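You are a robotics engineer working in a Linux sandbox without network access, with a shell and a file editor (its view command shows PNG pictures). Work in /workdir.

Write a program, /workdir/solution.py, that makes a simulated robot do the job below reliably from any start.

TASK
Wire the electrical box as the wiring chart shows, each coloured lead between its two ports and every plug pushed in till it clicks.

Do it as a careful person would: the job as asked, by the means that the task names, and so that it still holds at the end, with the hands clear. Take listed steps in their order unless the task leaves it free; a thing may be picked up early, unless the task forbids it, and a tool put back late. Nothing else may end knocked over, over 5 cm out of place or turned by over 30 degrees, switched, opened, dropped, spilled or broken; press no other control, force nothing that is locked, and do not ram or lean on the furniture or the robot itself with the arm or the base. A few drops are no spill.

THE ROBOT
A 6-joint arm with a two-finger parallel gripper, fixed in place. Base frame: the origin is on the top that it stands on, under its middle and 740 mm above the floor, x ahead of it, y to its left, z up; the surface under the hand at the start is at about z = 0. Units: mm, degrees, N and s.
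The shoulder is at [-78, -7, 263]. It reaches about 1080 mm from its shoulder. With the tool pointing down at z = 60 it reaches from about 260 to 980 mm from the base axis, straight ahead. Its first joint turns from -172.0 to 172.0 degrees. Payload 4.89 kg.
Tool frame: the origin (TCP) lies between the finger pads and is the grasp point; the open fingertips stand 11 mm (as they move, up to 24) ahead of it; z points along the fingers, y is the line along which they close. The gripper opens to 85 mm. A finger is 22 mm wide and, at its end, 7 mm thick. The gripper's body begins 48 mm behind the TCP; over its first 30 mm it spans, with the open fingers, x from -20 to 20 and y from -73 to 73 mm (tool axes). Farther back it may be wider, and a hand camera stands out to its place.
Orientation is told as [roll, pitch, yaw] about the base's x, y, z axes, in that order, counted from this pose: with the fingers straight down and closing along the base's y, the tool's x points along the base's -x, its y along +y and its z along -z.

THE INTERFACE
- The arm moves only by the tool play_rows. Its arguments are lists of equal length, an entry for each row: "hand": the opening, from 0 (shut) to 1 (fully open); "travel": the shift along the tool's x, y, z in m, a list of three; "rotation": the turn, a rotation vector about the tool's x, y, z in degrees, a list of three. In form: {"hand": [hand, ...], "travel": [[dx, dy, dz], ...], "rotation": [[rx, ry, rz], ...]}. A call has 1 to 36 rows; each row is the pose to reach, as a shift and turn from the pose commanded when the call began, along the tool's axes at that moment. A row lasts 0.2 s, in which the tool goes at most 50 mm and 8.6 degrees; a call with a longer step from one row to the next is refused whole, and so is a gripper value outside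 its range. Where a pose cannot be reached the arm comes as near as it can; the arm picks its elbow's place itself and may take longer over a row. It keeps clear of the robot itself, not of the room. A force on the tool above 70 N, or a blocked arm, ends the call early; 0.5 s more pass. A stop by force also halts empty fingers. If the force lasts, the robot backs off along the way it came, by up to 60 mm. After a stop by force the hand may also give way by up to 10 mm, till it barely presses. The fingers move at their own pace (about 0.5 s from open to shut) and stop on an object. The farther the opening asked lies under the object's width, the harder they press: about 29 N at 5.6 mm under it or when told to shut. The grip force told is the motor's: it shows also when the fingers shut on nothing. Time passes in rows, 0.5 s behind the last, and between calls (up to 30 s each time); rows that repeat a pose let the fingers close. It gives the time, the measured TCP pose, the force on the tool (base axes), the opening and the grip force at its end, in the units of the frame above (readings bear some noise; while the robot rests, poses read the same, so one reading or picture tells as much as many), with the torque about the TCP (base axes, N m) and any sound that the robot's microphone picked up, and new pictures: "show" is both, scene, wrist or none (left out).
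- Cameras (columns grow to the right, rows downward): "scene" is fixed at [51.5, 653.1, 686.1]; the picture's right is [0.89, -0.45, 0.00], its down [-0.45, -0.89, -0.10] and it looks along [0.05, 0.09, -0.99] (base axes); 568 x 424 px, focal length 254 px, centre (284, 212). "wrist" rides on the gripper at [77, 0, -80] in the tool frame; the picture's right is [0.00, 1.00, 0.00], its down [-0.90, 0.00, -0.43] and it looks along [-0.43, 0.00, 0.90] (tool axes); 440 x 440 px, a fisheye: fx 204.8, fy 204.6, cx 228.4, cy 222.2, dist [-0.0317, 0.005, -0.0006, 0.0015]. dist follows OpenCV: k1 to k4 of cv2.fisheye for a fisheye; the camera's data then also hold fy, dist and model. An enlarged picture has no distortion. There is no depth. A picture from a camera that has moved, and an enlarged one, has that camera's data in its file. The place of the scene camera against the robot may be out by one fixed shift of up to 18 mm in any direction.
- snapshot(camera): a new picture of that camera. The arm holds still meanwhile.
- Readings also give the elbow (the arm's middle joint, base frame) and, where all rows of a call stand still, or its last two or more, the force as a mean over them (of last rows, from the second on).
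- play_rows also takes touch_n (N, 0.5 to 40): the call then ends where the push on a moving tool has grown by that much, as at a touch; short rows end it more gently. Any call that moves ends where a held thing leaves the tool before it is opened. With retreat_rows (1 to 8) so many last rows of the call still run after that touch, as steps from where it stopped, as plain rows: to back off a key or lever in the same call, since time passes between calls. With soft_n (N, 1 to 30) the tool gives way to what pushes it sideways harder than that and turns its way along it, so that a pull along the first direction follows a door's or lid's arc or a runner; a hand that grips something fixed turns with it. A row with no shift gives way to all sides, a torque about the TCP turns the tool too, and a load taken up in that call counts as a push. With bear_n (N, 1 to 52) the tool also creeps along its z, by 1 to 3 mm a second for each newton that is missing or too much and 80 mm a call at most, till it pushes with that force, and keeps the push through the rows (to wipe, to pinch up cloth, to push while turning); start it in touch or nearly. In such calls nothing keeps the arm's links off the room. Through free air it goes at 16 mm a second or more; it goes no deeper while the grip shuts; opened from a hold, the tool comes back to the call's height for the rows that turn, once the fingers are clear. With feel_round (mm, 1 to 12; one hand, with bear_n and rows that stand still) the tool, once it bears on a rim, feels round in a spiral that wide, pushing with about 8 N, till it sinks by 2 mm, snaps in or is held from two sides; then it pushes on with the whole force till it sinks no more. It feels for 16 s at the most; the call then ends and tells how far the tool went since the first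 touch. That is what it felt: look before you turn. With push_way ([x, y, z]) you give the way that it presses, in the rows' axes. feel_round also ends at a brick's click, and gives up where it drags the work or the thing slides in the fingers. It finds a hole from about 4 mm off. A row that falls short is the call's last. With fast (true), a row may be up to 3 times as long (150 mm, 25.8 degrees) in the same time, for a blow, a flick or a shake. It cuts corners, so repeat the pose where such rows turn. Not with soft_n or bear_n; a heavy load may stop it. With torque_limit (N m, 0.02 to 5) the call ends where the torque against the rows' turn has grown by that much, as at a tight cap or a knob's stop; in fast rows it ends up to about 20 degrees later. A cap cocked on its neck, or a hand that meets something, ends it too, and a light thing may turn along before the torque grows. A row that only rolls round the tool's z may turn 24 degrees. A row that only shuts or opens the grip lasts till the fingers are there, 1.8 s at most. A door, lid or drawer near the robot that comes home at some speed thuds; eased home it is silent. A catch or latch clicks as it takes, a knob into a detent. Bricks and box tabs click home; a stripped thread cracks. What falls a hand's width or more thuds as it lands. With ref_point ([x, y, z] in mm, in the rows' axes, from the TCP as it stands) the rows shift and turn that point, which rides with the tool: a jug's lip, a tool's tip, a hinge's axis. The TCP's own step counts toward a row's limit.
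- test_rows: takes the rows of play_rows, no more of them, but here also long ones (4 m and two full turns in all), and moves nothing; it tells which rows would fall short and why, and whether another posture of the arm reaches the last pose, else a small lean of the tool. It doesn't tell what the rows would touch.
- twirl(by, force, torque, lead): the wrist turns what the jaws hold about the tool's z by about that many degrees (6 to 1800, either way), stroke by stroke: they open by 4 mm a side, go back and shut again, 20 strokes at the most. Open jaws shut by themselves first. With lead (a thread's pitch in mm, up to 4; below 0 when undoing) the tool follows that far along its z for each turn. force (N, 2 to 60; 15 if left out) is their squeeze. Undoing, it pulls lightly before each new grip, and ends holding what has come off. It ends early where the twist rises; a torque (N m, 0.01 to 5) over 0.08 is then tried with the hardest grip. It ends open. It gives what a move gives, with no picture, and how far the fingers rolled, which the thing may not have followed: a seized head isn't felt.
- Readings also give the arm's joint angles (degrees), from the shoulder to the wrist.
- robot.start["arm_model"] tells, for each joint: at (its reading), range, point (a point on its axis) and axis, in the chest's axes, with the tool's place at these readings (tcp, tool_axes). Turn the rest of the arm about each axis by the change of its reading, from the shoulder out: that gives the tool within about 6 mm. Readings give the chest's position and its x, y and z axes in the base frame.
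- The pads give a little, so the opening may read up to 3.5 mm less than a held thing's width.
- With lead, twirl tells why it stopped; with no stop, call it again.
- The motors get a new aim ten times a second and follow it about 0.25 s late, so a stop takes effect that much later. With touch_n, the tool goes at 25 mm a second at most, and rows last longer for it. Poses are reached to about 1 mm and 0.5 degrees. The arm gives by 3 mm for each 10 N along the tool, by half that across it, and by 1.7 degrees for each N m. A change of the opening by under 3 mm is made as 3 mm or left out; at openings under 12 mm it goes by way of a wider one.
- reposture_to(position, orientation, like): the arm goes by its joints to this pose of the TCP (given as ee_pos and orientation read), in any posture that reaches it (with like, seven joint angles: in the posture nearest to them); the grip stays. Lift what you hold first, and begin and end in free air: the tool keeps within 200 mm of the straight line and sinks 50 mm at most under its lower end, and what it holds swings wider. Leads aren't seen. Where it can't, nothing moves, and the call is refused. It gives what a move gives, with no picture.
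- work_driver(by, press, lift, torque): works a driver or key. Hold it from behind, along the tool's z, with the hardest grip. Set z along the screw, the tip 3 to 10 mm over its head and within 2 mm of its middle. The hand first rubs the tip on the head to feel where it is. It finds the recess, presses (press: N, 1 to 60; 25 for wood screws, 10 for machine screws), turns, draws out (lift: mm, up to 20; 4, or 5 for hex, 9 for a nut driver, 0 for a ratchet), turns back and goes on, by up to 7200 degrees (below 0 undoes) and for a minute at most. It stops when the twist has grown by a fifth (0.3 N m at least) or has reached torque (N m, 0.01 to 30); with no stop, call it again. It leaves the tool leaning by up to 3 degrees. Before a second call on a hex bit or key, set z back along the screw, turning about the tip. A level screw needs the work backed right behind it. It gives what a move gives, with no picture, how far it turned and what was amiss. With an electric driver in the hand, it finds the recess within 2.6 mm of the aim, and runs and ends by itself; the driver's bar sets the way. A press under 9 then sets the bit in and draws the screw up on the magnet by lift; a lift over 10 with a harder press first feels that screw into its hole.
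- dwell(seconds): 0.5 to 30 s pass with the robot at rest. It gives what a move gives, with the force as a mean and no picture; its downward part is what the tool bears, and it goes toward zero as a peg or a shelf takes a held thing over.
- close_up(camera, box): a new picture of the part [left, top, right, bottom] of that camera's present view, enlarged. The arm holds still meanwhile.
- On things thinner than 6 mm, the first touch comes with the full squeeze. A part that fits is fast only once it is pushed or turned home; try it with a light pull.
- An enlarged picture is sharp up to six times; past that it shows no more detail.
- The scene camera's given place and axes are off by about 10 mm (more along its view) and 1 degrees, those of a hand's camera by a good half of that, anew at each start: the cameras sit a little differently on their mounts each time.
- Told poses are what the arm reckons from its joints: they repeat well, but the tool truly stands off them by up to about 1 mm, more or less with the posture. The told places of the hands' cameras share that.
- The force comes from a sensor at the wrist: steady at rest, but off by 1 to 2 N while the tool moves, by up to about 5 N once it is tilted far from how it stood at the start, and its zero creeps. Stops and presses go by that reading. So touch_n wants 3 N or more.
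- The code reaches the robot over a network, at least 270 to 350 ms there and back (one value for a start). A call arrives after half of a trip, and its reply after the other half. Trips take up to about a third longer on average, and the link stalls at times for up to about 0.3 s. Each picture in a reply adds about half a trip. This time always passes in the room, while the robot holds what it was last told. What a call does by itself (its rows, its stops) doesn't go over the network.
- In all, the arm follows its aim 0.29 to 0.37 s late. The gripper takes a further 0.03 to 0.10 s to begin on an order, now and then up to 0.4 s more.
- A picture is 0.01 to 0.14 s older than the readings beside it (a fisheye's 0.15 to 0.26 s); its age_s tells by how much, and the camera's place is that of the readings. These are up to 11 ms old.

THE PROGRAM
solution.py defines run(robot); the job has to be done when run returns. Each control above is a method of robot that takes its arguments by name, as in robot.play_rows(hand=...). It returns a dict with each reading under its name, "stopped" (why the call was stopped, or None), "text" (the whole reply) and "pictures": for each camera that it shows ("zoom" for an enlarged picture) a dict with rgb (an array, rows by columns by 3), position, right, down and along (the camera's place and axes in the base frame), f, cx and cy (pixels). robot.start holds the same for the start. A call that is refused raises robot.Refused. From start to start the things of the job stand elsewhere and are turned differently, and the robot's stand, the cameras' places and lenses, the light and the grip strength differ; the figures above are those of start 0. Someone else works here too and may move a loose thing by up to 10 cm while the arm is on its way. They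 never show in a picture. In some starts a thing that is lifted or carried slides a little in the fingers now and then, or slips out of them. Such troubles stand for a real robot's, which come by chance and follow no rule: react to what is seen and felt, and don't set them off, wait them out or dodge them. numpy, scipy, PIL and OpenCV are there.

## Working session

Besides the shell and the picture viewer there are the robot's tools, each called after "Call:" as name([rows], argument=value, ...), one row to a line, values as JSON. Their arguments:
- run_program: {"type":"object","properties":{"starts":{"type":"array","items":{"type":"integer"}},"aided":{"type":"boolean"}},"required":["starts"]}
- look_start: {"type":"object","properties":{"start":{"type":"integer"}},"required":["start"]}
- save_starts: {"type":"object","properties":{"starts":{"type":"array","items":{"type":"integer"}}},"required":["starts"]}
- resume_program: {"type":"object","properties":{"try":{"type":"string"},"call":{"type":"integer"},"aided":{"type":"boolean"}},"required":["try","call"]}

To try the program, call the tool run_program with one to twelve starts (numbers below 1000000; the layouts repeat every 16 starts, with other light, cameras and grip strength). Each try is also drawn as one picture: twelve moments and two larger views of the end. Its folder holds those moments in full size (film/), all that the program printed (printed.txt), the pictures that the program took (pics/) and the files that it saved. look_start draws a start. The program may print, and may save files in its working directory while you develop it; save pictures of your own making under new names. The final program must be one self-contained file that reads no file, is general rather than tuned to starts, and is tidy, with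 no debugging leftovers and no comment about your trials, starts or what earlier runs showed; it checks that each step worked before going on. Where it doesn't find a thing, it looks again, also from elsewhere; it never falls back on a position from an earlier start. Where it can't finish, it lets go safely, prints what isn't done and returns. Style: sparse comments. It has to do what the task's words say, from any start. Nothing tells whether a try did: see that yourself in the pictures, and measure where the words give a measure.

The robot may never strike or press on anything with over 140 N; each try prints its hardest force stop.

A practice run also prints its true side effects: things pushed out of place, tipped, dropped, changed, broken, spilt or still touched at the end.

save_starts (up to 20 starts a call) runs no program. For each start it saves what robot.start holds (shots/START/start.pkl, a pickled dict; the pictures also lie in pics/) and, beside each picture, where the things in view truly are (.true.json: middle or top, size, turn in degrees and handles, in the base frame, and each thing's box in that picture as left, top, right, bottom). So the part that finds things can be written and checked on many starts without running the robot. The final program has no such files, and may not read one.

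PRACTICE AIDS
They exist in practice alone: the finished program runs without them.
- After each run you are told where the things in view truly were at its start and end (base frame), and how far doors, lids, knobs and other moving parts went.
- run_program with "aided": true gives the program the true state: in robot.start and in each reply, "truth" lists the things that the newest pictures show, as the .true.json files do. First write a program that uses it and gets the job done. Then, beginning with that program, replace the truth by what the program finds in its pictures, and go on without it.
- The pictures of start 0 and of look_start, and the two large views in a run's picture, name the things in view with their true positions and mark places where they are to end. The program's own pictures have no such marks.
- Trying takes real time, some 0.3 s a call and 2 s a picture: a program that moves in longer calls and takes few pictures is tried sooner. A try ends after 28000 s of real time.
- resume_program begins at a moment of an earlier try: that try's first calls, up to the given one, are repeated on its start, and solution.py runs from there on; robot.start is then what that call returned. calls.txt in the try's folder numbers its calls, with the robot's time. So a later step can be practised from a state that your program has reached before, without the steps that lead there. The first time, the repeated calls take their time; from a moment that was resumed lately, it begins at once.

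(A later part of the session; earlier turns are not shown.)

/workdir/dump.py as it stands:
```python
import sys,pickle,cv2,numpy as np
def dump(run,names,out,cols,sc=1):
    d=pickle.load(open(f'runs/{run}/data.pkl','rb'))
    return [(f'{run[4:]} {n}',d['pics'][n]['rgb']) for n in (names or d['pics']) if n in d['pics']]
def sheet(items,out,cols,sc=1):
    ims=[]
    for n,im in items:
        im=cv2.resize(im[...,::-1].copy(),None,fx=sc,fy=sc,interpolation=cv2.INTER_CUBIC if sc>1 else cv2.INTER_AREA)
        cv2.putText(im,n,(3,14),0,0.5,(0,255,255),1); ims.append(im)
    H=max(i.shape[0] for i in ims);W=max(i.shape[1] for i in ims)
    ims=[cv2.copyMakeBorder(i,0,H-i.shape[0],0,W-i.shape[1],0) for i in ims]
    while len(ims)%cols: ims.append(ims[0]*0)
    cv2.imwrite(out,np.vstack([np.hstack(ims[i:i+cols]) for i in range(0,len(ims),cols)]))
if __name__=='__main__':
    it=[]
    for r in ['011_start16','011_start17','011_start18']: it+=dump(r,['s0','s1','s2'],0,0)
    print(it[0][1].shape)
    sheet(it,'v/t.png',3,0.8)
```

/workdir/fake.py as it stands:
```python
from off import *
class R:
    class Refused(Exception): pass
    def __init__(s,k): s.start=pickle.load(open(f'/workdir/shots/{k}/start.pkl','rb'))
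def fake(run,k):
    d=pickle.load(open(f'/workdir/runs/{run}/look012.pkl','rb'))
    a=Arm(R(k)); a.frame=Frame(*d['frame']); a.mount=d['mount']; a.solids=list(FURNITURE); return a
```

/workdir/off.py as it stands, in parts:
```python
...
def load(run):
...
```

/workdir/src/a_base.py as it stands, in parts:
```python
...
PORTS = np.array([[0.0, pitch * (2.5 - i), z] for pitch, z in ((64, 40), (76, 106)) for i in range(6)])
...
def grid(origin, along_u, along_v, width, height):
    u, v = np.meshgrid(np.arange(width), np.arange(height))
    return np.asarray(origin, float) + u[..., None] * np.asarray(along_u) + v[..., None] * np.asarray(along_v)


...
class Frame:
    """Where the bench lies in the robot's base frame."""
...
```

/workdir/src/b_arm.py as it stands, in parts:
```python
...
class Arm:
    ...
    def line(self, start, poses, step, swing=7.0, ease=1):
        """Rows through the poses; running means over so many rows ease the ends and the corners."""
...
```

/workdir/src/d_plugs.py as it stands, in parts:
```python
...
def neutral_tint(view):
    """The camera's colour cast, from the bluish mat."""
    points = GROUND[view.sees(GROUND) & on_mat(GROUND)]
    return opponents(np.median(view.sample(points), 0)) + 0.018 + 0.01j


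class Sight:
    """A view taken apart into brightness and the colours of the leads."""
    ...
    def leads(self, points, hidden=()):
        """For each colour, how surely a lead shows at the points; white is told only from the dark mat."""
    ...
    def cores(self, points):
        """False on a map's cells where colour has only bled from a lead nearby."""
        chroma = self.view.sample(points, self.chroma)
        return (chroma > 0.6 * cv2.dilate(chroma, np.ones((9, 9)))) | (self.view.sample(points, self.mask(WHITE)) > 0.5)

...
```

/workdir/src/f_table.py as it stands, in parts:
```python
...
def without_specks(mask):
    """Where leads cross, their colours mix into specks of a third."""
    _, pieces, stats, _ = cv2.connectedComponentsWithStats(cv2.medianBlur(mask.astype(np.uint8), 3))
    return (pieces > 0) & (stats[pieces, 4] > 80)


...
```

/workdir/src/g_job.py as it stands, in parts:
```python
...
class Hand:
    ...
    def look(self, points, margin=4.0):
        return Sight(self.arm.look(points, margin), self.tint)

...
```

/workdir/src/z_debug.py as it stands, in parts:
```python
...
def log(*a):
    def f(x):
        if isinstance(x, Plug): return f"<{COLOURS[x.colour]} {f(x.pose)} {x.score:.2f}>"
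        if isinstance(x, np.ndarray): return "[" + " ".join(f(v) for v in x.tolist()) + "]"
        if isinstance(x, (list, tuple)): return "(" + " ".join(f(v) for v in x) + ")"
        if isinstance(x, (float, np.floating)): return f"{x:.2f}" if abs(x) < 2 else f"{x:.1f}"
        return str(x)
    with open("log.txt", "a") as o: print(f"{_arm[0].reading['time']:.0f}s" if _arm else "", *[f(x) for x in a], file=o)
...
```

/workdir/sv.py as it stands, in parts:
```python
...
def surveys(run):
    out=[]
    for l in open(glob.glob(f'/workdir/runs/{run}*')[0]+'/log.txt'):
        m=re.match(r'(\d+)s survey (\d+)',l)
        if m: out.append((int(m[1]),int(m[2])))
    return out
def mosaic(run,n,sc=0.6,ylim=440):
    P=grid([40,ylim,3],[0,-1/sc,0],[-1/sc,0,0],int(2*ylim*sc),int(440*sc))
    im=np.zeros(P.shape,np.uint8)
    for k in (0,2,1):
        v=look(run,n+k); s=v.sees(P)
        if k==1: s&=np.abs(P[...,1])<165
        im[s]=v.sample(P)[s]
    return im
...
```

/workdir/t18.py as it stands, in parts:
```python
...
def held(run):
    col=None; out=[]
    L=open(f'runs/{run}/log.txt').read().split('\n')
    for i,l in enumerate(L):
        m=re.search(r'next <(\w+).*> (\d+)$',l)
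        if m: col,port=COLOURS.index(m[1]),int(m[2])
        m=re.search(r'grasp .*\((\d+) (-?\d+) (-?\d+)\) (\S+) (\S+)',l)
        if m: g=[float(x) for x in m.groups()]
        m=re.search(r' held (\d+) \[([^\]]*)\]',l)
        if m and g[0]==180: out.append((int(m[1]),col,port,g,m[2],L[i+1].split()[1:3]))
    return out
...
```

```bash
cd /workdir && cat rep.py t16.py t17.py t19.py t22.py t13.py off.py ed.py mk.sh; ls; ls tries 2>/dev/null | tail -30; python3 rep.py 030
```

```text
import glob,re,sys,itertools
ab={'the plug has been moved':'moved','the plug is not where it was':'notthere','no part of the cord can be taken':'nohold','the plug is propped up':'propped','other leads lie on the plug':'covered','the fingers did not close on the plug':'noclose','the plug slipped out':'slip','there is no way to carry the plug':'nocarry','the plug did not go in':'notin','a finger came down on something':'finger','no grasp reaches the plug':'nograsp','the cord is not where it was':'nocord','the fingers did not close on the cord':'nopinch'}
for r in sorted(glob.glob(f'runs/{sys.argv[1]}*')):
    out=[];k=-1
    for l in open(r+'/log.txt'):
        w=l.split()
        if w[1]=='survey': k+=1
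        if w[1]=='next': out.append(f'|{k}{w[2][1]}')
        if w[1]=='SEATED': out.append('='+w[2])
        if w[1]=='STAGED': out.append('~')
        if w[1]=='TUG': out.append(f'|{k}TUG{w[2][0]}')
        if w[1] in('GONE','PROUD'): out.append(f' {w[1]}{w[2]}')
        if w[1]=='STOP': out.append(' STOP'+('F' if 'force' in l else 'L' if 'left' in l else 'R'))
        if w[1]=='TROUBLE': out.append(' '+ab.get(' '.join(w[2:]),' '.join(w[2:6])))
    print(r[5:],''.join(out),'OK' if 'All six' in open(r+'/printed.txt').read() else 'FAIL')
from sv import *
items=[]
for a in sys.argv[1:]:
    run,ks=a.split(':'); S=surveys(run)
    items+=[(f'{run[-2:]} {k}: {S[k][0]}s',mosaic(run,S[k][1],0.52)) for k in eval(ks+',') if k<len(S)]
sheet(items,'v/t.png',3,1)
from off import *
from dump import sheet
items=[]
for a in sys.argv[1:]:
    run,ks=a.split(':')
    for k in eval(ks+','):
        v=look(run,k); items.append((f'{run[-2:]} {k} {v.time:.0f}s',cv2.resize(v.rgb,(340,340),interpolation=cv2.INTER_AREA)))
sheet(items,'v/t.png',4,1)
from sv import *
items=[]
for r in sorted(glob.glob(f'runs/{sys.argv[1]}*')):
    run=os.path.basename(r); S=surveys(run)
    t=[int(l.split('s')[0]) for l in open(r+'/log.txt') if ' gauge ' in l]
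    if not t: continue
    k=next(k for k,s in enumerate(S) if s[0]>t[0])
    for kk in ((0,k) if len(sys.argv)>2 else (k,)): items.append((f'{run[-2:]} {kk}',mosaic(run,S[kk][1],0.4,430)[8:156]))
sheet(items,'v/t.png',4,1)
from t12 import *
import time
G['log']=lambda *a: print(*[x for x in a])
for run,lay,k,seated in (('029_start49',1,0,()),('029_start48',0,0,()),('029_start48',0,6,range(6)),('029_start49',1,6,range(6))):
    arm=fake(run,lay); J=Job.__new__(Job); J.arm=arm; J.wiring=W; J.seated={}; J.furniture=list(arm.solids); J.hand=Hand(arm,None)
    J.far=-np.sign((arm.frame.axes.T @ -arm.frame.origin)[1]); J.laid=np.zeros(6); J.misses=[]; J.attempts=[collections.Counter() for _ in COLOURS]
    for p in seated: J.note(p,int(np.argwhere(W==p)[0,0]))
    if seated:
        for c in {'029_start48':'wbgryo','029_start49':'ryowbg'}[run]: J.on_top([x[0] for x in COLOURS].index(c))
    J.table,n=table(run,k,[1 if seated else 2]*6); t=time.time(); c,p=J.choose(J.due()); print(COLOURS[c],p and p.place,round(time.time()-t,1))
from t12 import *
run='028_start20'
T,n=table(run,13,[1,0,1,0,0,0])
arm=fake(run,4)
J=Job.__new__(Job); J.arm=arm; J.table=T; J.wiring=W; J.seated={}; J.furniture=list(arm.solids); J.hand=Hand(arm,None)
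for p in (0,1,2,3,4,5,7,9,10,11): J.note(p,int(np.argwhere(W==p)[0,0]))
for c in (0,2):
    H=T.cord_holds(c,J.anchor(c)); print(c,len(H))
    for (point,heading,length) in H[:24:3]:
        for flip in (0,180):
            pose=pose_at([*point[:2],FINGER_TIP+1],heading+flip)
            off=J.hand.approach(pose)
            ways=list(itertools.islice(J.drags(c,pose,heading,length),4))
            print(point[:2].round(),round(heading),round(length),flip,off is not None,round(arm.clearance(pose,28),1),arm.within_joints(pose),len(ways),[(round(arm.clearance(arm.line(pose,w,15.0),28,also=J.hand.cords),1),arm.within_joints(w)) for w in ways][:2], arm.solve(pose)[0].round())
print(arm.frame.values, arm.ranges)
import pickle,glob,sys,os
import numpy as np
np.set_printoptions(precision=2,suppress=True,linewidth=170)
G={}
for f in sorted(glob.glob('/workdir/src/[a-h]_*.py')): exec(compile(open(f).read(),f,'exec'),G)
globals().update(G)
def load(run):
    d=pickle.load(open(f'/workdir/runs/{run}/data.pkl','rb'))
    fr=Frame(*d['frame']); d['F']=fr
    d['V']={k:View(p,fr,d['mount']) for k,p in d['pics'].items()}
    T=[]
    tr=[d['truth'][i] for i in sorted(d['truth']) if i<3]
    seen={}
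    for t in tr:
        for th in (t['things'] if isinstance(t,dict) else t or []):
            if 'plug' in th['name']: seen[(th['name'],tuple(th['centre']))]=th
    for th in seen.values():
        c=fr.axes.T@(th['centre']-fr.origin); h=wrap(th['yaw']+90-fr.values[3])
        T.append((th['name'].split()[0],c-5.5*ahead(h),h))
    d['T']=T
    return d
RUNS=[os.path.basename(os.path.dirname(p)) for p in sorted(glob.glob('/workdir/runs/*/data.pkl'))]
def look(run,n):
    d=pickle.load(open(glob.glob(f'/workdir/runs/{run}*')[0]+f'/look{n:03d}.pkl','rb')); v=View(d['picture'],Frame(*d['frame']),d['mount']); v.pose=d['pose']; v.time=d['time']; return v
def nlooks(run): return len(glob.glob(f'/workdir/runs/{run}*/look*.pkl'))
def sub(path, old, new):
    s=open(path).read()
    assert s.count(old)==1, (path, old, s.count(old))
    open(path,'w').write(s.replace(old,new))
def between(path, a, b, new):
    s=open(path).read(); i=s.index(a); j=s.index(b,i) if b else len(s)
    open(path,'w').write(s[:i]+new+s[j:])
A,B,C,D,E,F,G=['/workdir/src/'+n+'.py' for n in 'a_base b_arm c_bench d_plugs e_chart f_table g_job'.split()]
cat src/[a-h]_*.py ${1:+src/$1.py} src/z_debug.py > solution.py && python3 -c "import ast;ast.parse(open('solution.py').read())" && python3 -m pyflakes solution.py 2>/dev/null | head
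ba.py
ba2.py
cal6.pkl
cal6b.pkl
dump.py
ed.py
exp1.py
exp2.py
exp3.py
expc.py
fake.py
lib.py
m1.py
m2.py
m3.py
matf.py
mk.sh
mont.py
off.py
pics
rep.py
rep.sh
runs
shots
solution.py
src
st.py
start0
sv.py
t1.py
t10.py
t11.py
t12.py
t13.py
t14.py
t15.py
t16.py
t17.py
t18.py
t19.py
t2.py
t20.py
t21.py
t22.py
t3.py
t4.py
t5.py
t6.py
t7.py
t8.py
t9.py
tile.py
v
030_start48 |0y=0|1b=3|2o=4|3r=1|4w=2|5g=5|6r=6|7g~|8w=10|9o=11|10b=7|11y~|12y=8|13g=9 OK
030_start49 |0o=4|1w=2|2b=3|3r=1|4y=0|5g=5|6g=9|7b=7|8y notin|9y~|10r=6|11w=10|12o=11|13y notin|14y~|15y notin|16y=8 PROUD3 OK
030_start54 |0o=4|1r=1|2w=2|3y STOPL slip|4y=0|5b=3|6g~|7g~|8g=5|9y=8|10g~|11g=9|12b=7|13o=11|14w=10|15r=6 OK
030_start60 |0b=3|1g=5|2r=1|3o=4|4y=0|5w~|6w=2|7w=10|8y=8|9r=6|10o=11|11g=9|12b=7 OK
030_start61 |0r=1|1b=3|2g=5|3y=0|4w=2|5o~|6o~|7o noclose|8o~|9o~|10o noclose|11o=4 GONE3|12b=3|13b=7|14o~|15o~|16w=10|17y=8|18r=6|19o~|20o~|21o~|22o~|23g=9|24o~|25o~|26o~|27o~|28o~|29o~ FAIL
030_start62 |0r STOPL slip|1r=1|2y=0|3o=4|4w nocarry|6g nocarry|9TUGb|10b=3|11w nocarry STOPR STOPR|12w~|13w=2|14g nocarry|17TUGg|20TUGg|21g nograsp|22g nograsp|23g nograsp|24g notthere|25g notthere|27g notthere|29g notthere|31g notthere|32o=11|33y=8|34w=10|35b=7|36r~|37r=6 FAIL
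030_start63 |0y=0|1b=3|2o=4|3r=1|4g STOPR STOPR~|5g notin|6g=5|7w~|8w=2 PROUD0|9g=9|10o=11|11w=10|12b=7|13y=8|14r notthere|17TUGr|18r slip GONE8|20r notthere nohold nohold nohold|30r notthere|32r notthere nohold|38TUGr|40r covered|43TUGy nopinch|46TUGr|47r=6|50TUGy stopped in row 11:|53TUGy GONE0|55y covered|57y covered|59y nograsp|61y covered|63y covered PROUD7 PROUD3 PROUD9 FAIL
030_start64 |0y=0|1o=4|2r=1|3w=2|4g=5|6b covered|9TUGb|10b finger|11b covered|12b finger|15TUGb stopped in row 10:|17b finger|18b finger|21TUGb|22b=3|23r=6|24b=7|25g=9|26o=11|27w=10|28y=8 OK
030_start65 |0o=4|1b the plug has slid|2b=3|3w=2|4r=1|5y=0|6g=5|7g=9|8y propped|9o=11|10r=6|13TUGy|14y=8|15w=10|16b=7 OK
030_start66 |0o=4|1r=1|2y=0|3w~|4w=2|5b~|6b covered|7b=3|8g~|9g=5|10y=8|11r=6|12w~|13g=9|14b~|15o=11|16b=7|17w~|18w~|19w~|20w~|21w~|22w~|25TUGw|26w notin|27w=10 OK
```

```bash
cd /workdir && cat sv.py && python3 t16.py 030_start62:0,2,4,6,10,14 030_start63:0,1,2,4,9,14 030_start61:0,5,6,11,14,29
```

```text
"""python3 sv.py run first count  -> rectified survey maps"""
from off import *
from dump import sheet
import re,sys
def surveys(run):
    out=[]
    for l in open(glob.glob(f'/workdir/runs/{run}*')[0]+'/log.txt'):
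        m=re.match(r'(\d+)s survey (\d+)',l)
        if m: out.append((int(m[1]),int(m[2])))
    return out
def mosaic(run,n,sc=0.6,ylim=440):
    P=grid([40,ylim,3],[0,-1/sc,0],[-1/sc,0,0],int(2*ylim*sc),int(440*sc))
    im=np.zeros(P.shape,np.uint8)
    for k in (0,2,1):
        v=look(run,n+k); s=v.sees(P)
        if k==1: s&=np.abs(P[...,1])<165
        im[s]=v.sample(P)[s]
    return im
if __name__=='__main__':
    run=sys.argv[1]; S=surveys(run)
    idx=eval(sys.argv[2]) if len(sys.argv)>2 else range(len(S))
    sc=float(sys.argv[3]) if len(sys.argv)>3 else 0.5
    sheet([(f'{k}: {S[k][0]}s',mosaic(run,S[k][1],sc)) for k in idx if k<len(S)],'v/t.png',int(1400/(880*sc)),1)
```

View /workdir/v/t.png

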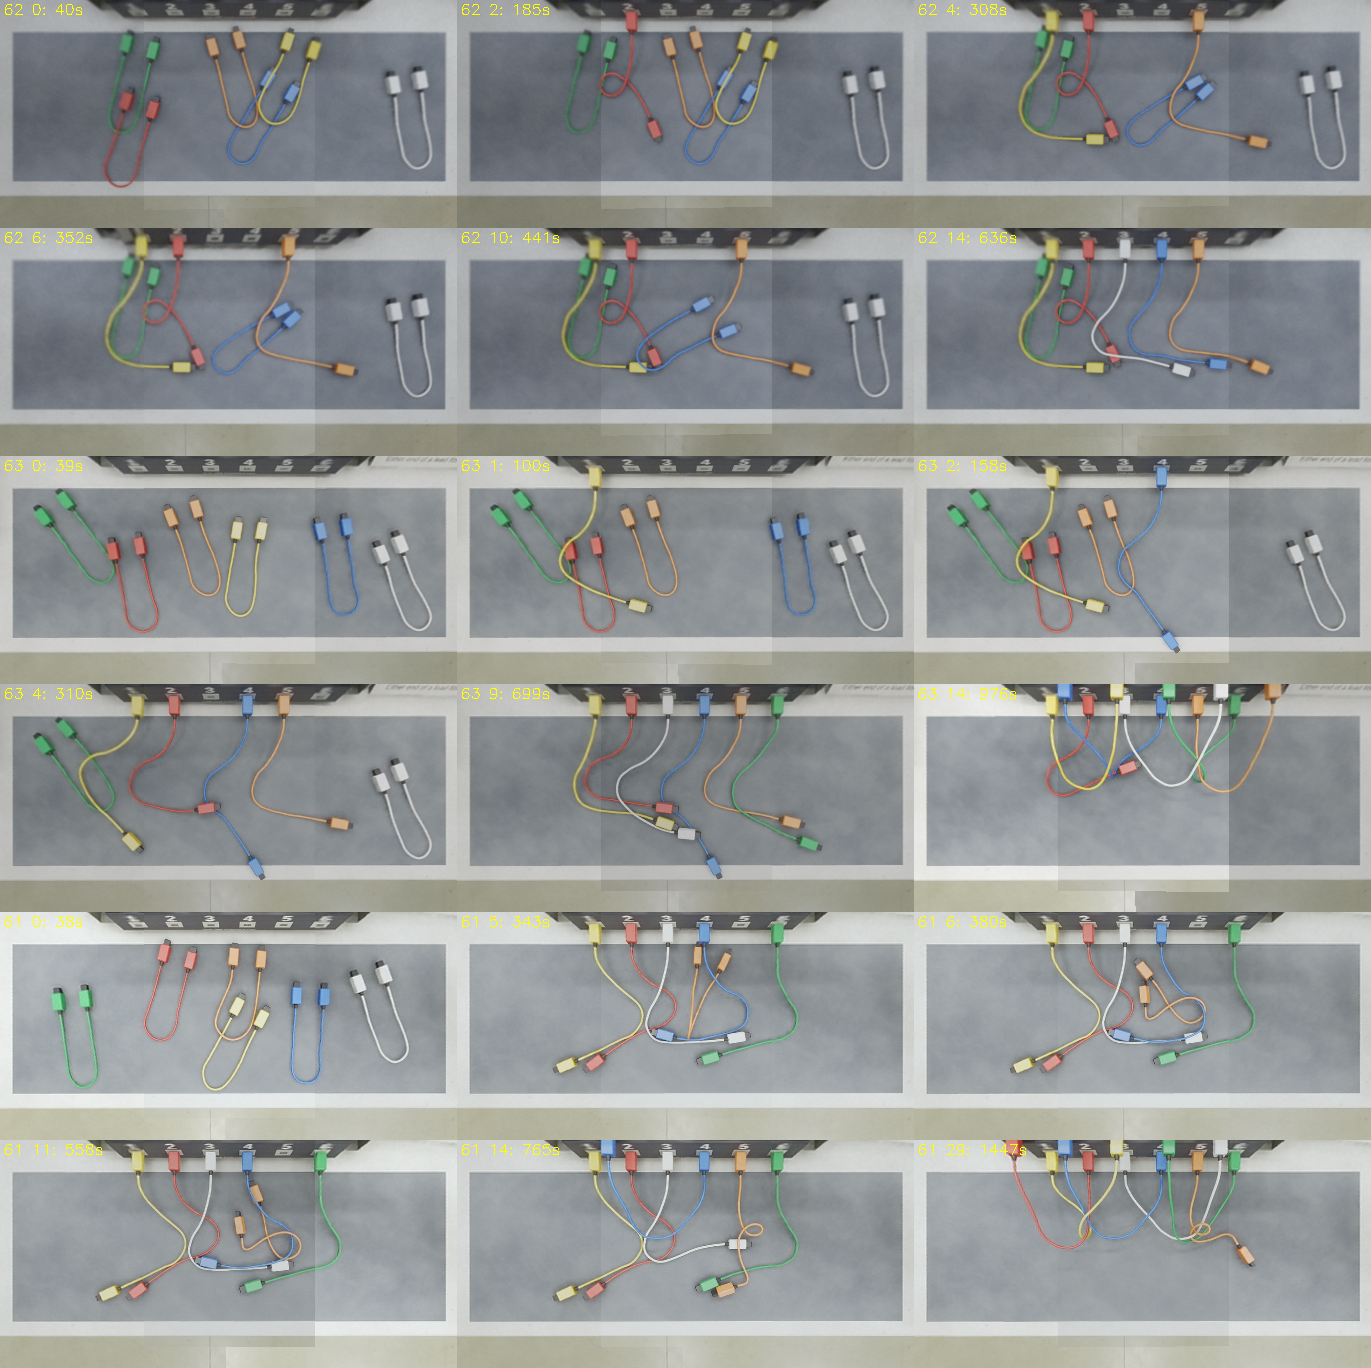

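```bash
cd /workdir && grep -E "costs|next|grasp |TROUBLE|TUG|STOP" runs/030_start62/log.txt | head -32 | cut -c1-230; echo; grep -E "costs|next" runs/030_start61/log.txt | head -12 | cut -c1-200; echo; grep -E "costs|next" runs/030_start63/log.txt | head -10 | cut -c1-200
```

```text
40s costs ((red 7.6 0 ) (orange 8.5 0 ) (yellow 8.9 0 ) (green 13.1 1 ) (blue 16.6 2 ) (white 14.1 0 ))
40s next <red [-170.7 145.3 7.0 -18.8 0.00 0.00] 0.97> 1
52s grasp <red [-169.7 144.8 7.3 -18.0 1.02 -0.25] 0.45> 0.07 (0 35 0) -1.50 1.50 [0.00 0.00 45.0]
63s STOP stopped in row 7: the held thing left the tool; the commande [-135.0 198.3 300.1 -18.0 35.0 0.00] [-155.0 177.7 198.5 -18.1 34.5 -0.25] [0.80 0.30 -1.20]
63s TROUBLE the plug slipped out
70s costs ((red 8.2 0 ) (orange 8.5 0 ) (yellow 8.9 0 ) (green 13.1 1 ) (blue 16.6 2 ) (white 14.1 0 ))
70s next <red [-151.1 142.1 7.0 -12.7 0.00 0.00] 0.96> 1
81s grasp <red [-150.2 142.0 7.4 -12.0 1.59 -0.32] 0.45> 0.22 (0 29 0) -1.50 1.50 [0.00 0.00 45.0]
185s costs ((orange 8.5 0 ) (yellow 4.5 0 ) (green 8.1 0 ) (blue 16.6 2 ) (white 14.1 0 ))
185s next <yellow [-40.5 -110.0 7.0 -18.4 0.00 0.00] 1.02> 0
196s grasp <yellow [-41.4 -109.4 7.4 -18.5 1.11 -1.74] 0.54> 0.07 (0 35 0) -1.50 1.50 [0.00 0.00 45.0]
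247s costs ((orange 4.5 0 ) (green 12.9 0 ) (blue 5.0 0 ) (white 14.1 0 ))
247s next <orange [-51.0 31.9 7.0 14.4 0.00 0.00] 0.98> 4
258s grasp <orange [-52.0 31.8 7.5 15.6 1.68 -1.11] 0.53> 0.07 (0 35 0) -1.50 1.50 [0.00 0.00 45.0]
308s costs ((green 9.2 0 ) (blue 9.9 0 tug) (white 6.6 0 ))
308s next <white [-122.2 -311.7 7.0 9.9 0.00 0.00] 0.94> 2
318s grasp <white [-122.6 -311.4 7.1 10.4 1.72 -0.26] 0.47> 2.2 (0 0 0) 0 1.50 [0.00 0.00 45.0]
324s TROUBLE there is no way to carry the plug
342s costs ((green 13.3 0 ) (blue 9.9 0 tug) (white 10.1 0 ))
352s costs ((green 6.2 0 ) (blue 9.9 0 tug) (white 10.1 0 ))
352s next <green [-36.2 191.5 7.0 -13.6 0.00 0.00] 0.79> 5
370s grasp <green [-35.8 192.3 7.0 -13.7 0.39 -0.35] 0.46> 1.97 (180 -52 0) -6 5.2 [-34.5 8.4 27.7]
376s TROUBLE there is no way to carry the plug
397s costs ((green 13.9 0 tug) (blue 9.9 0 tug) (white 10.1 0 ))
407s costs ((green 11.7 0 ) (blue 9.9 0 tug) (white 10.1 0 ))
420s TUG blue [-170.1 -8.4 24.5 -57.3 0.00 0.00] 8.2 [-160.0 60.0 27.5 -57.3 0.00 0.00]
441s costs ((green 9.9 0 tug) (blue 0.88 0 ) (white 10.1 0 ))
441s next <blue [-107.8 -28.6 7.0 -61.8 0.00 0.00] 0.80> 3
453s grasp <blue [-108.2 -28.8 7.4 -62.0 0.97 -0.47] 0.41> 0.30 (0 35 0) -1.50 5.2 [0.00 0.00 45.0]
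503s costs ((green 9.9 0 tug) (white 5.7 0 ))
503s next <white [-113.3 -363.1 7.0 9.2 0.00 0.00] 0.96> 2
514s grasp <white [-113.5 -362.6 7.1 10.3 0.61 -0.26] 0.52> 2.8 (0 0 -10) 0 1.50 [-1.40 7.7 44.3]

38s costs ((red 8.5 0 ) (orange 12.9 0 ) (yellow 16.0 1 ) (green 8.9 0 ) (blue 8.9 0 ) (white 16.9 0 ))
38s next <red [-54.1 73.5 7.0 -16.4 0.00 0.00] 0.95> 1
99s costs ((orange 12.9 0 ) (yellow 12.5 1 ) (green 8.9 0 ) (blue 8.5 0 ) (white 16.5 0 ))
99s next <blue [-122.7 -179.4 7.0 -3.0 0.00 0.00] 1.00> 3
158s costs ((orange 7.0 0 ) (yellow 8.6 1 ) (green 0.48 0 ) (white 8.5 0 ))
158s next <green [-126.2 273.1 7.0 7.1 0.00 0.00] 1.02> 5
220s costs ((orange 7.0 0 ) (yellow 5.3 1 ) (white 8.5 0 ))
220s next <yellow [-164.0 -60.9 7.0 -28.0 0.00 0.00] 0.72> 0
282s costs ((orange 3.2 0 ) (white 2.7 0 ))
282s next <white [-97.8 -245.1 7.0 19.2 0.00 0.00] 1.09> 2
343s costs ((orange 2.8 0 ))
343s next <orange [-56.6 -72.0 7.0 -26.8 0.00 0.00] 0.86> 4

39s costs ((red 8.9 0 ) (orange 11.0 0 ) (yellow 6.4 0 ) (green 15.7 1 ) (blue 10.4 0 ) (white 16.5 0 ))
39s next <yellow [-103.3 -14.2 7.0 -8.8 0.00 0.00] 0.81> 0
100s costs ((red 5.3 0 ) (orange 3.0 0 ) (green 5.2 0 ) (blue 0.88 0 ) (white 7.0 0 ))
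100s next <blue [-103.7 -172.1 7.0 13.1 0.00 0.00] 0.88> 3
158s costs ((red 6.6 0 ) (orange 0.48 0 ) (green 1.22 0 ) (white 6.6 0 ))
158s next <orange [-78.6 110.5 7.0 20.0 0.00 0.00] 1.02> 4
220s costs ((red 0.77 0 ) (green 1.22 0 ) (white 2.2 0 ))
220s next <red [-144.3 215.5 7.0 -12.9 0.00 0.00] 0.82> 1
310s costs ((green 1.22 0 ) (white 2.2 0 ))
310s next <green [-77.6 352.3 7.0 37.1 0.00 0.00] 0.96> 5
```

```bash
cd /workdir && cat t12.py && python3 - <<'E'
from sv import *
items=[]
seen={}
for r in sorted(glob.glob('runs/02[6-9]*')+glob.glob('runs/030*')):
    run=os.path.basename(r); lay=int(run.split('start')[1])%16
    try:
        S=surveys(run)
        if S: seen[lay]=(run,S[0][1])
    except Exception as e: pass
for lay in sorted(seen):
    run,n=seen[lay]
    v=look(run,n)
    d=pickle.load(open(f'runs/{run}/look{n:03d}.pkl','rb')); fr=Frame(*d['frame'])
    b=fr.axes.T@-fr.origin
    items.append((f'L{lay} {run} base {b[0]:.0f},{b[1]:.0f}',mosaic(run,n,0.4,430)[8:156]))
sheet(items,'v/t.png',4,1)
E
```

```text
from fake import *
from sv import surveys,mosaic
from dump import sheet
import sys
def table(run,k,wanted=[1]*6):
    n=surveys(run)[k][1]; tint=neutral_tint(look(run,12))
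    S=[Sight(look(run,n+i),tint) for i in range(3)]
    return Table(S,[(135,470),(-165,165),(-470,-135)],wanted,[],list(FURNITURE),lambda p:0),n
W=np.array([1,6,4,11,0,8,5,9,3,7,2,10]).reshape(6,2)
if __name__=='__main__':
  items=[]
  for run,k,c,anch in (('021_start16',7,2,1),('022_start19',23,1,1),('022_start19',5,5,0),('022_start19',12,4,0)):
    T,n=table(run,k); a=PORTS[W[c][0]]+[-40,0,0] if anch else None
    H=T.cord_holds(c,a); im=mosaic(run,n,0.8)
    print(run,k,len(H),[(h[0][:2].round().tolist(),round(h[1]),round(h[2])) for h in H[:3]])
    for i,(p,h,l) in enumerate(H[:10]):
        q=lambda p:(int((440-p[1])*0.8),int((40-p[0])*0.8))
        cv2.arrowedLine(im,q(p),q(p+20*ahead(h)),(255,0,255) if i else (0,0,0),1)
    items.append((run,im))
  sheet(items,'v/t.png',2,1)
```

View /workdir/v/t.png

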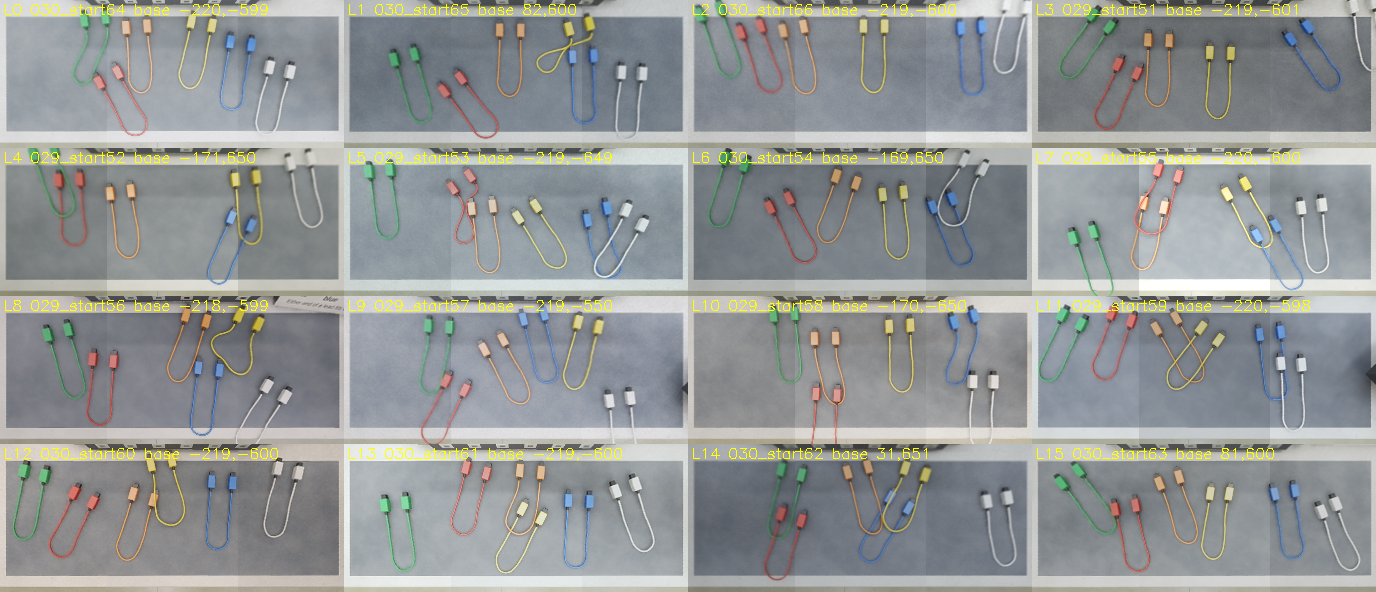

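```bash
cd /workdir && awk '$1+0>=976' runs/030_start63/log.txt | grep -vE "survey|costs|gauge|eased|press|push|held" | cut -c1-170 | head -48; python3 t16.py 030_start63:14,18,19,38,39,44,47,50,51,54 030_start64:6,10,12,16,22
```

```text
976s next <red [-121.0 29.1 7.0 -67.1 0.00 0.00] 0.93> 6
982s examine 141
982s TROUBLE the plug is not where it was
1014s TUG red [-171.8 153.9 24.5 -90.5 0.00 0.00] 213.7 [-190.0 30.0 27.5 -126.3 0.00 0.00]
1019s cord 4.5 3.2
1037s next <red [-105.6 34.9 7.0 147.7 0.00 0.00] 0.81> 6
1049s examine 161 <red [-110.2 38.4 7.0 -35.0 0.00 0.00] 0.99>
1058s grasp <red [-108.8 37.7 8.5 -35.6 -9.5 4.7] 0.45> 1.44 (0 41 0) -6 5.2 [0.00 0.00 45.0]
1058s nearer 162 <red [-108.9 37.3 9.1 -32.0 -11.3 -9.1] 0.29>
1064s width 17.9 [-0.29 0.21 1.06 0.22 0.06 0.26] [2.7 5.0 5.0]
1064s carry [-109.0 37.6 115.0 -31.8] [-121.3 55.1 115.0 -31.8] [-120.0 190.0 143.5 0.00] [-79.0 190.0 123.5 0.00] [-44.0 190.0 113.5 0.00]
1069s TROUBLE the plug slipped out
1076s GONE 8 0.00 0.99 163
1088s next <red [-105.3 51.9 7.0 -38.1 0.00 0.00] 0.72> 6
1094s examine 173
1094s TROUBLE the plug is not where it was
1118s TROUBLE no part of the cord can be taken
1140s TROUBLE no part of the cord can be taken
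1162s TROUBLE no part of the cord can be taken
1170s next <red [-106.0 53.2 7.0 -40.8 0.00 0.00] 0.74> 6
1176s examine 218
1176s TROUBLE the plug is not where it was
1195s next <red [-105.4 51.8 7.0 -39.7 0.00 0.00] 0.89> 6
1201s examine 229
1201s TROUBLE the plug is not where it was
1225s TROUBLE no part of the cord can be taken
1252s TUG red [-190.4 101.4 24.5 -28.0 0.00 0.00] 248.9 [-190.0 30.0 27.5 -98.0 0.00 0.00]
1258s cord 4.2 3.2
1284s next <red [-106.9 47.5 7.0 -12.6 0.00 0.00] 0.64> 6
1289s examine 267 <red [-104.9 47.8 7.0 174.8 0.00 0.00] 0.60>
1289s TROUBLE other leads lie on the plug
1319s TUG yellow [-140.2 81.3 24.5 -26.6 0.00 0.00] 221.3 [-190.0 210.0 27.5 43.4 0.00 0.00]
1324s cord 9.4 0.00
1324s TROUBLE the fingers did not close on the cord
1354s TUG red [-168.2 53.0 24.5 10.2 0.00 0.00] 282.0 [-220.0 -30.0 27.5 -59.8 0.00 0.00]
1359s cord 5.0 2.9
1375s next <red [-156.0 -45.9 7.0 -20.8 0.00 0.00] 0.79> 6
1381s examine 301 <red [-155.5 -46.0 7.0 -20.6 0.00 0.00] 0.90>
1385s grasp <red [-155.9 -45.8 7.2 -20.3 1.15 0.53] 0.44> 0.26 (0 35 0) -1.50 5.2 [0.00 0.00 45.0]
1385s nearer 302 <red [-155.7 -45.9 7.0 -20.3 0.79 0.14] 0.47>
1390s width 17.9 [-0.06 -0.14 1.07 0.02 -0.20 0.00] [0.64 2.9 2.7]
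1390s carry [-155.9 -46.0 115.0 -20.3] [-154.1 -3.4 115.0 -20.3] [-120.0 190.0 143.5 0.00] [-79.0 190.0 123.5 0.00] [-44.0 190.0 113.5 0.00]
1461s SEATED 6
1486s TUG yellow [-138.7 80.3 24.5 -24.9 0.00 0.00] 228.5 [-220.0 90.0 27.5 -94.9 0.00 0.00]
1490s TROUBLE stopped in row 11: the force on the tool changed by as much as was asked; the commanded pose now lies on the row's line, as far along as the tool got
1519s TUG yellow [-145.5 79.5 24.5 -31.5 0.00 0.00] 222.5 [-220.0 90.0 27.5 -101.5 0.00 0.00]
1524s cord 8.3 2.9
1538s GONE 0 0.00 0.98 336
```

View /workdir/v/t.png

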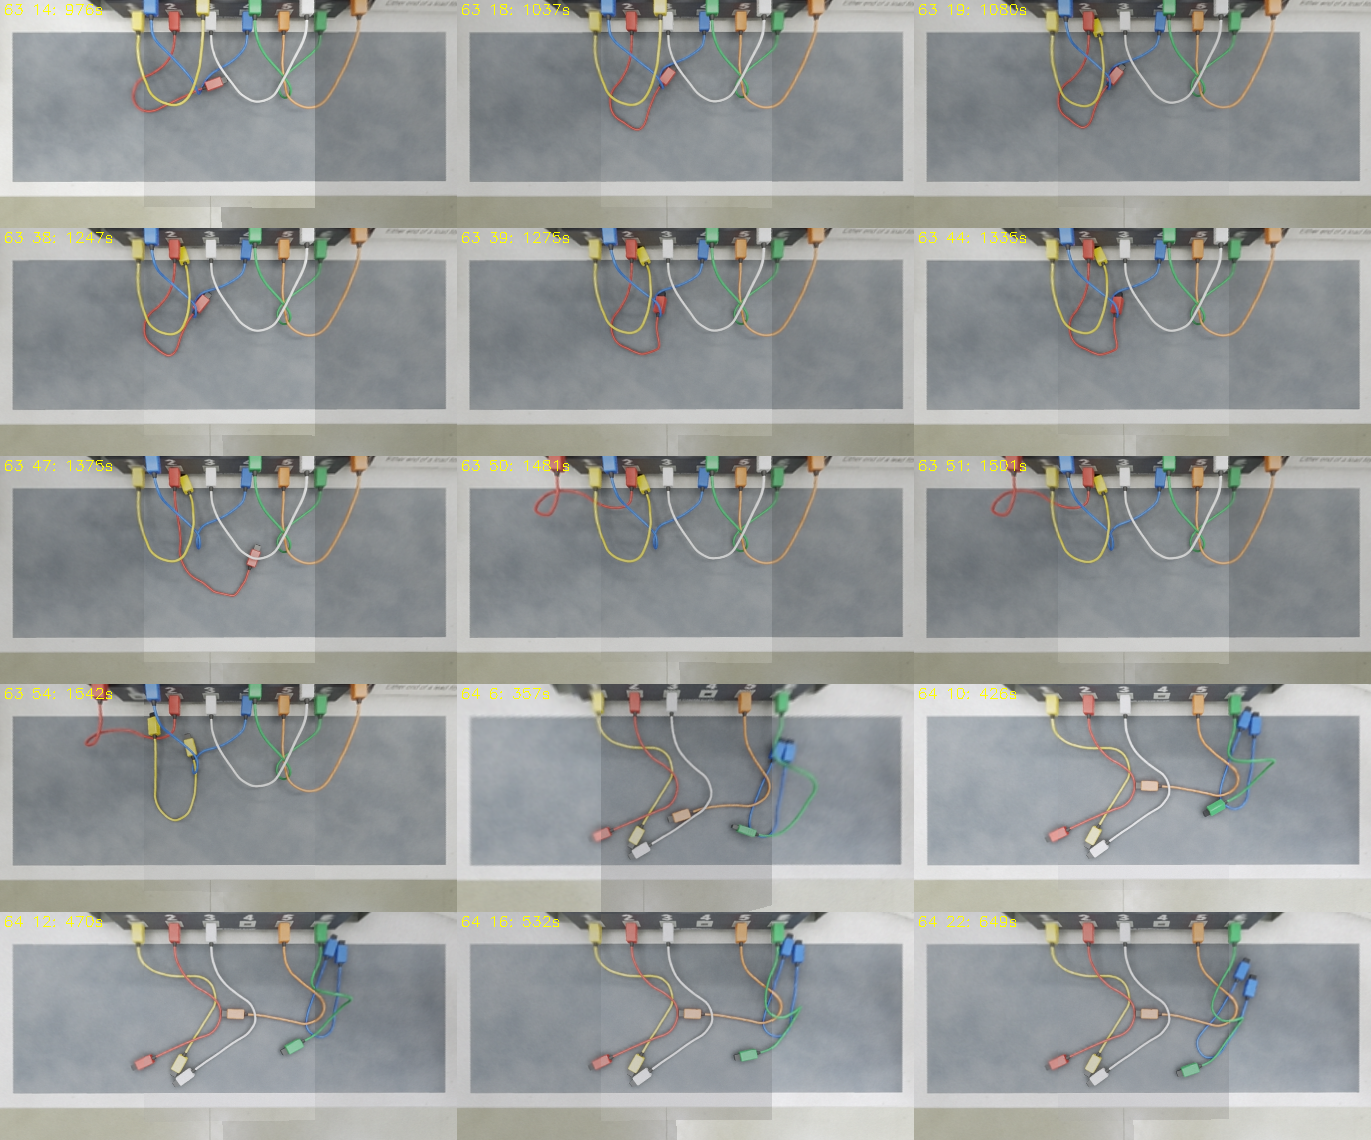

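```bash
cd /workdir && grep -E "nearer.*orange|width|carry" runs/030_start61/log.txt | grep -A2 "nearer" | grep -v "^--" | cut -c1-200 | awk '{if($2=="width")print $1,$2,$3; else if($2=="carry")print "   to",$(NF-3),$(NF-2),$(NF-1),$NF; else print}' | paste - - - | cut -c1-170; echo; grep -E "grasp.*white|carry" runs/030_start66/log.txt | grep -A1 "grasp" | grep -v "^--" | awk '{if($2=="carry")print "   to",$(NF-3),$(NF-2),$(NF-1),$NF; else print}' | paste - - | cut -c1-190; echo; sed -n '/^.*31[89]\./,+14p' runs/030_start62/calls.txt | cut -c1-220 | head -20; cat fake.py
```

```text
352s nearer 54 <orange [-58.1 -71.4 9.5 -26.6 0.09 90.0] 0.52>	358s width 13.9	   to [-130.0 -20.0 30.0 -27.0]
390s nearer 61 <orange [-119.2 -2.4 11.6 6.8 2.4 66.2] 0.53>	396s width 13.9	   to [-130.0 -20.0 30.0 7.0]
427s nearer 68 <orange [-130.9 -22.4 14.8 17.9 15.8 53.1] 0.48>	433s width 0.00	454s nearer 75 <orange [-121.9 -25.5 11.2 15.7 1.47 54.0] 0.46>
460s width 13.9	   to [-130.0 -20.0 30.0 16.0]	497s nearer 82 <orange [-125.7 -16.9 11.9 4.6 0.37 68.8] 0.47>
503s width 13.9	   to [-130.0 -20.0 30.0 5.0]	540s nearer 89 <orange [-86.3 -20.8 7.3 40.1 1.48 0.38] 0.51>
546s width 0.00	568s nearer 96 <orange [-64.5 -50.6 6.7 20.6 0.76 0.33] 0.47>	574s width 18.0
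   to [-44.0 -96.0 47.5 0.00]	776s nearer 126 <orange [-246.4 -73.8 12.1 108.9 0.84 53.9] 0.43>	783s width 13.9
   to [-250.0 -120.0 30.0 109.0]	818s nearer 133 <orange [-240.4 -113.4 12.0 107.9 0.68 57.2] 0.52>	824s width 14.3
   to [-250.0 -120.0 30.0 108.0]	1006s nearer 164 <orange [-213.9 -98.4 11.6 92.1 1.05 67.0] 0.46>	1012s width 14.3
   to [-220.0 -100.0 30.0 92.0]	1046s nearer 171 <orange [-229.4 -101.2 12.0 101.7 1.74 58.4] 0.49>	1052s width 14.3
   to [-250.0 -100.0 30.0 102.0]	1091s nearer 178 <orange [-243.7 -95.6 12.4 105.7 0.11 57.4] 0.51>	1097s width 13.9
   to [-250.0 -120.0 30.0 106.0]	1129s nearer 185 <orange [-249.3 -120.0 11.9 120.7 2.3 58.4] 0.44>	1135s width 13.9
   to [-250.0 -120.0 30.0 121.0]	1221s nearer 200 <orange [-200.3 -103.2 12.4 -193.5 -16.4 90.1] 0.41>	1227s width 13.9
   to [-220.0 -160.0 30.0 167.0]	1273s nearer 207 <orange [-214.7 -161.5 13.5 -190.6 -14.0 88.6] 0.42>	1279s width 13.9
   to [-220.0 -160.0 30.0 169.0]	1319s nearer 214 <orange [-215.1 -161.7 11.8 -176.6 -0.19 89.7] 0.44>	1326s width 13.9
   to [-220.0 -200.0 30.0 -177.0]	1363s nearer 221 <orange [-190.6 -185.2 10.8 -156.8 -0.11 89.0] 0.45>	1369s width 13.9
   to [-220.0 -180.0 30.0 -157.0]	1410s nearer 228 <orange [-202.0 -175.1 11.2 -164.6 -0.23 90.9] 0.42>	1419s nearer 229 <orange [-201.9 -175.0 11.5 -164.1 0.26 90.9] 0.4
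1425s width 13.9	   to [-220.0 -220.0 30.0 -164.0]	1462s nearer 236 <orange [-180.1 -192.8 10.2 -144.0 -0.15 90.1] 0.51>
1468s width 13.9	   to [-220.0 -200.0 30.0 -144.0]	

243s grasp <white [-0.04 -409.5 6.9 -9.9 0.83 0.54] 0.40> 2.9 (0 -30 0) 0 1.50 [0.00 0.00 45.0]	   to [-130.0 -80.0 30.0 -10.0]
287s grasp <white [-92.2 -306.3 11.0 -41.8 -0.60 31.9] 0.59> 0.76 (0 41 0) -1.50 5.2 [0.00 0.00 45.0]	   to [-44.0 32.0 47.5 0.00]
679s grasp <white [-252.9 117.7 10.3 124.4 10.9 0.75] 0.51> 2.2 (0 0 0) 0 1.50 [0.00 0.00 45.0]	   to [-250.0 120.0 30.0 124.0]
905s grasp <white [-250.8 118.8 10.7 127.4 14.3 1.03] 0.51> 2.5 (0 -15 0) 0 1.50 [0.00 0.00 45.0]	   to [-250.0 100.0 30.0 127.0]
946s grasp <white [-250.5 99.6 11.0 130.1 12.9 0.07] 0.51> 2.7 (0 15 0) 0 1.50 [0.00 0.00 45.0]	   to [-250.0 60.0 30.0 130.0]
993s grasp <white [-250.9 58.9 11.0 135.9 13.9 0.71] 0.52> 2.8 (180 0 0) 0 5.2 [0.00 0.00 45.0]	   to [-250.0 40.0 30.0 135.0]
1029s grasp <white [-251.3 39.3 10.9 142.4 14.2 0.43] 0.51> 2.9 (0 0 0) 0 5.2 [0.00 0.00 45.0]	   to [-250.0 20.0 30.0 142.0]
1072s grasp <white [-251.5 19.8 10.5 148.3 13.6 0.24] 0.52> 3.0 (0 0 -10) 0 5.2 [0.00 0.00 45.0]	   to [-250.0 20.0 30.0 149.0]
1115s grasp <white [-250.9 20.5 10.2 151.2 13.4 1.02] 0.52> 3.1 (0 0 10) 0 5.2 [0.00 0.00 45.0]	   to [-250.0 20.0 30.0 151.0]
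1215s grasp <white [-268.2 -123.9 7.6 -141.3 4.5 0.08] 0.53> 1.15 (180 -35 0) -1.50 1.50 [0.00 0.00 45.0]	   to [-44.0 -114.0 113.5 0.00]
1344s grasp <white [-288.5 -117.1 7.1 -113.8 1.13 0.44] 0.53> 1.47 (180 -41 0) -1.50 5.2 [0.00 0.00 45.0]	   to [-44.0 -114.0 113.5 0.00]

176 318.5 s play_rows
177 318.9 s close_up
178 320.8 s play_rows
179 322.7 s play_rows
180 324.4 s play_rows
181 324.8 s test_rows
182 325.1 s test_rows
183 325.4 s test_rows
184 325.8 s test_rows
185 326.1 s test_rows
186 326.5 s test_rows
187 327.6 s play_rows
188 328.7 s play_rows
189 330.6 s play_rows
190 332.3 s play_rows
from off import *
class R:
    class Refused(Exception): pass
    def __init__(s,k): s.start=pickle.load(open(f'/workdir/shots/{k}/start.pkl','rb'))
def fake(run,k):
    d=pickle.load(open(f'/workdir/runs/{run}/look012.pkl','rb'))
    a=Arm(R(k)); a.frame=Frame(*d['frame']); a.mount=d['mount']; a.solids=list(FURNITURE); return a
```

```bash
cd /workdir && cat > t23.py <<'E'
from t12 import *
import re
acc=np.zeros((330,500)); n=0; ims=[]
for r in sorted(glob.glob('runs/030*')):
    run=os.path.basename(r); S=surveys(run); k=-1; last=None; tint=neutral_tint(look(run,12))
    for l in open(r+'/log.txt'):
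        w=l.split()
        if w[1]=='carry': last=[np.array(x.split(),float) for x in re.findall(r'\[([^\]]*)\]',l)]
        if w[1]=='survey': k+=1
        if w[1]=='SEATED' and int(w[2])<6 and k+1<len(S):
            p=int(w[2]); c=int(np.argwhere(W==p)[0,0]); side=np.sign(last[2][3])
            P=grid([-10,PORTS[p,1]-250*side,3],[0,side,0],[-1,0,0],500,330)
            m=np.max([(s:=Sight(look(run,S[k+1][1]+i),tint)).leads(P)[c]*s.cores(P) for i in range(3)],0)>0.5
            m=without_specks(m)
            if c!=5: acc+=cv2.dilate(m.astype(np.uint8),np.ones((5,5))); n+=1
im=(255-255*np.clip(acc/n*4,0,1)).astype(np.uint8); im=cv2.cvtColor(im,cv2.COLOR_GRAY2RGB)
for v in range(0,500,50): cv2.line(im,(v,0),(v,8),(255,0,0)); cv2.putText(im,str(v-250),(v,20),0,0.35,(255,0,0))
for v in range(40,330,50): cv2.line(im,(0,v),(8,v),(255,0,0)); cv2.putText(im,str(-10-v),(10,v),0,0.35,(255,0,0))
cv2.imwrite('v/t.png',cv2.resize(im,None,fx=1.5,fy=1.5)); print(n)
E
python3 t23.py
```

```text
50
```

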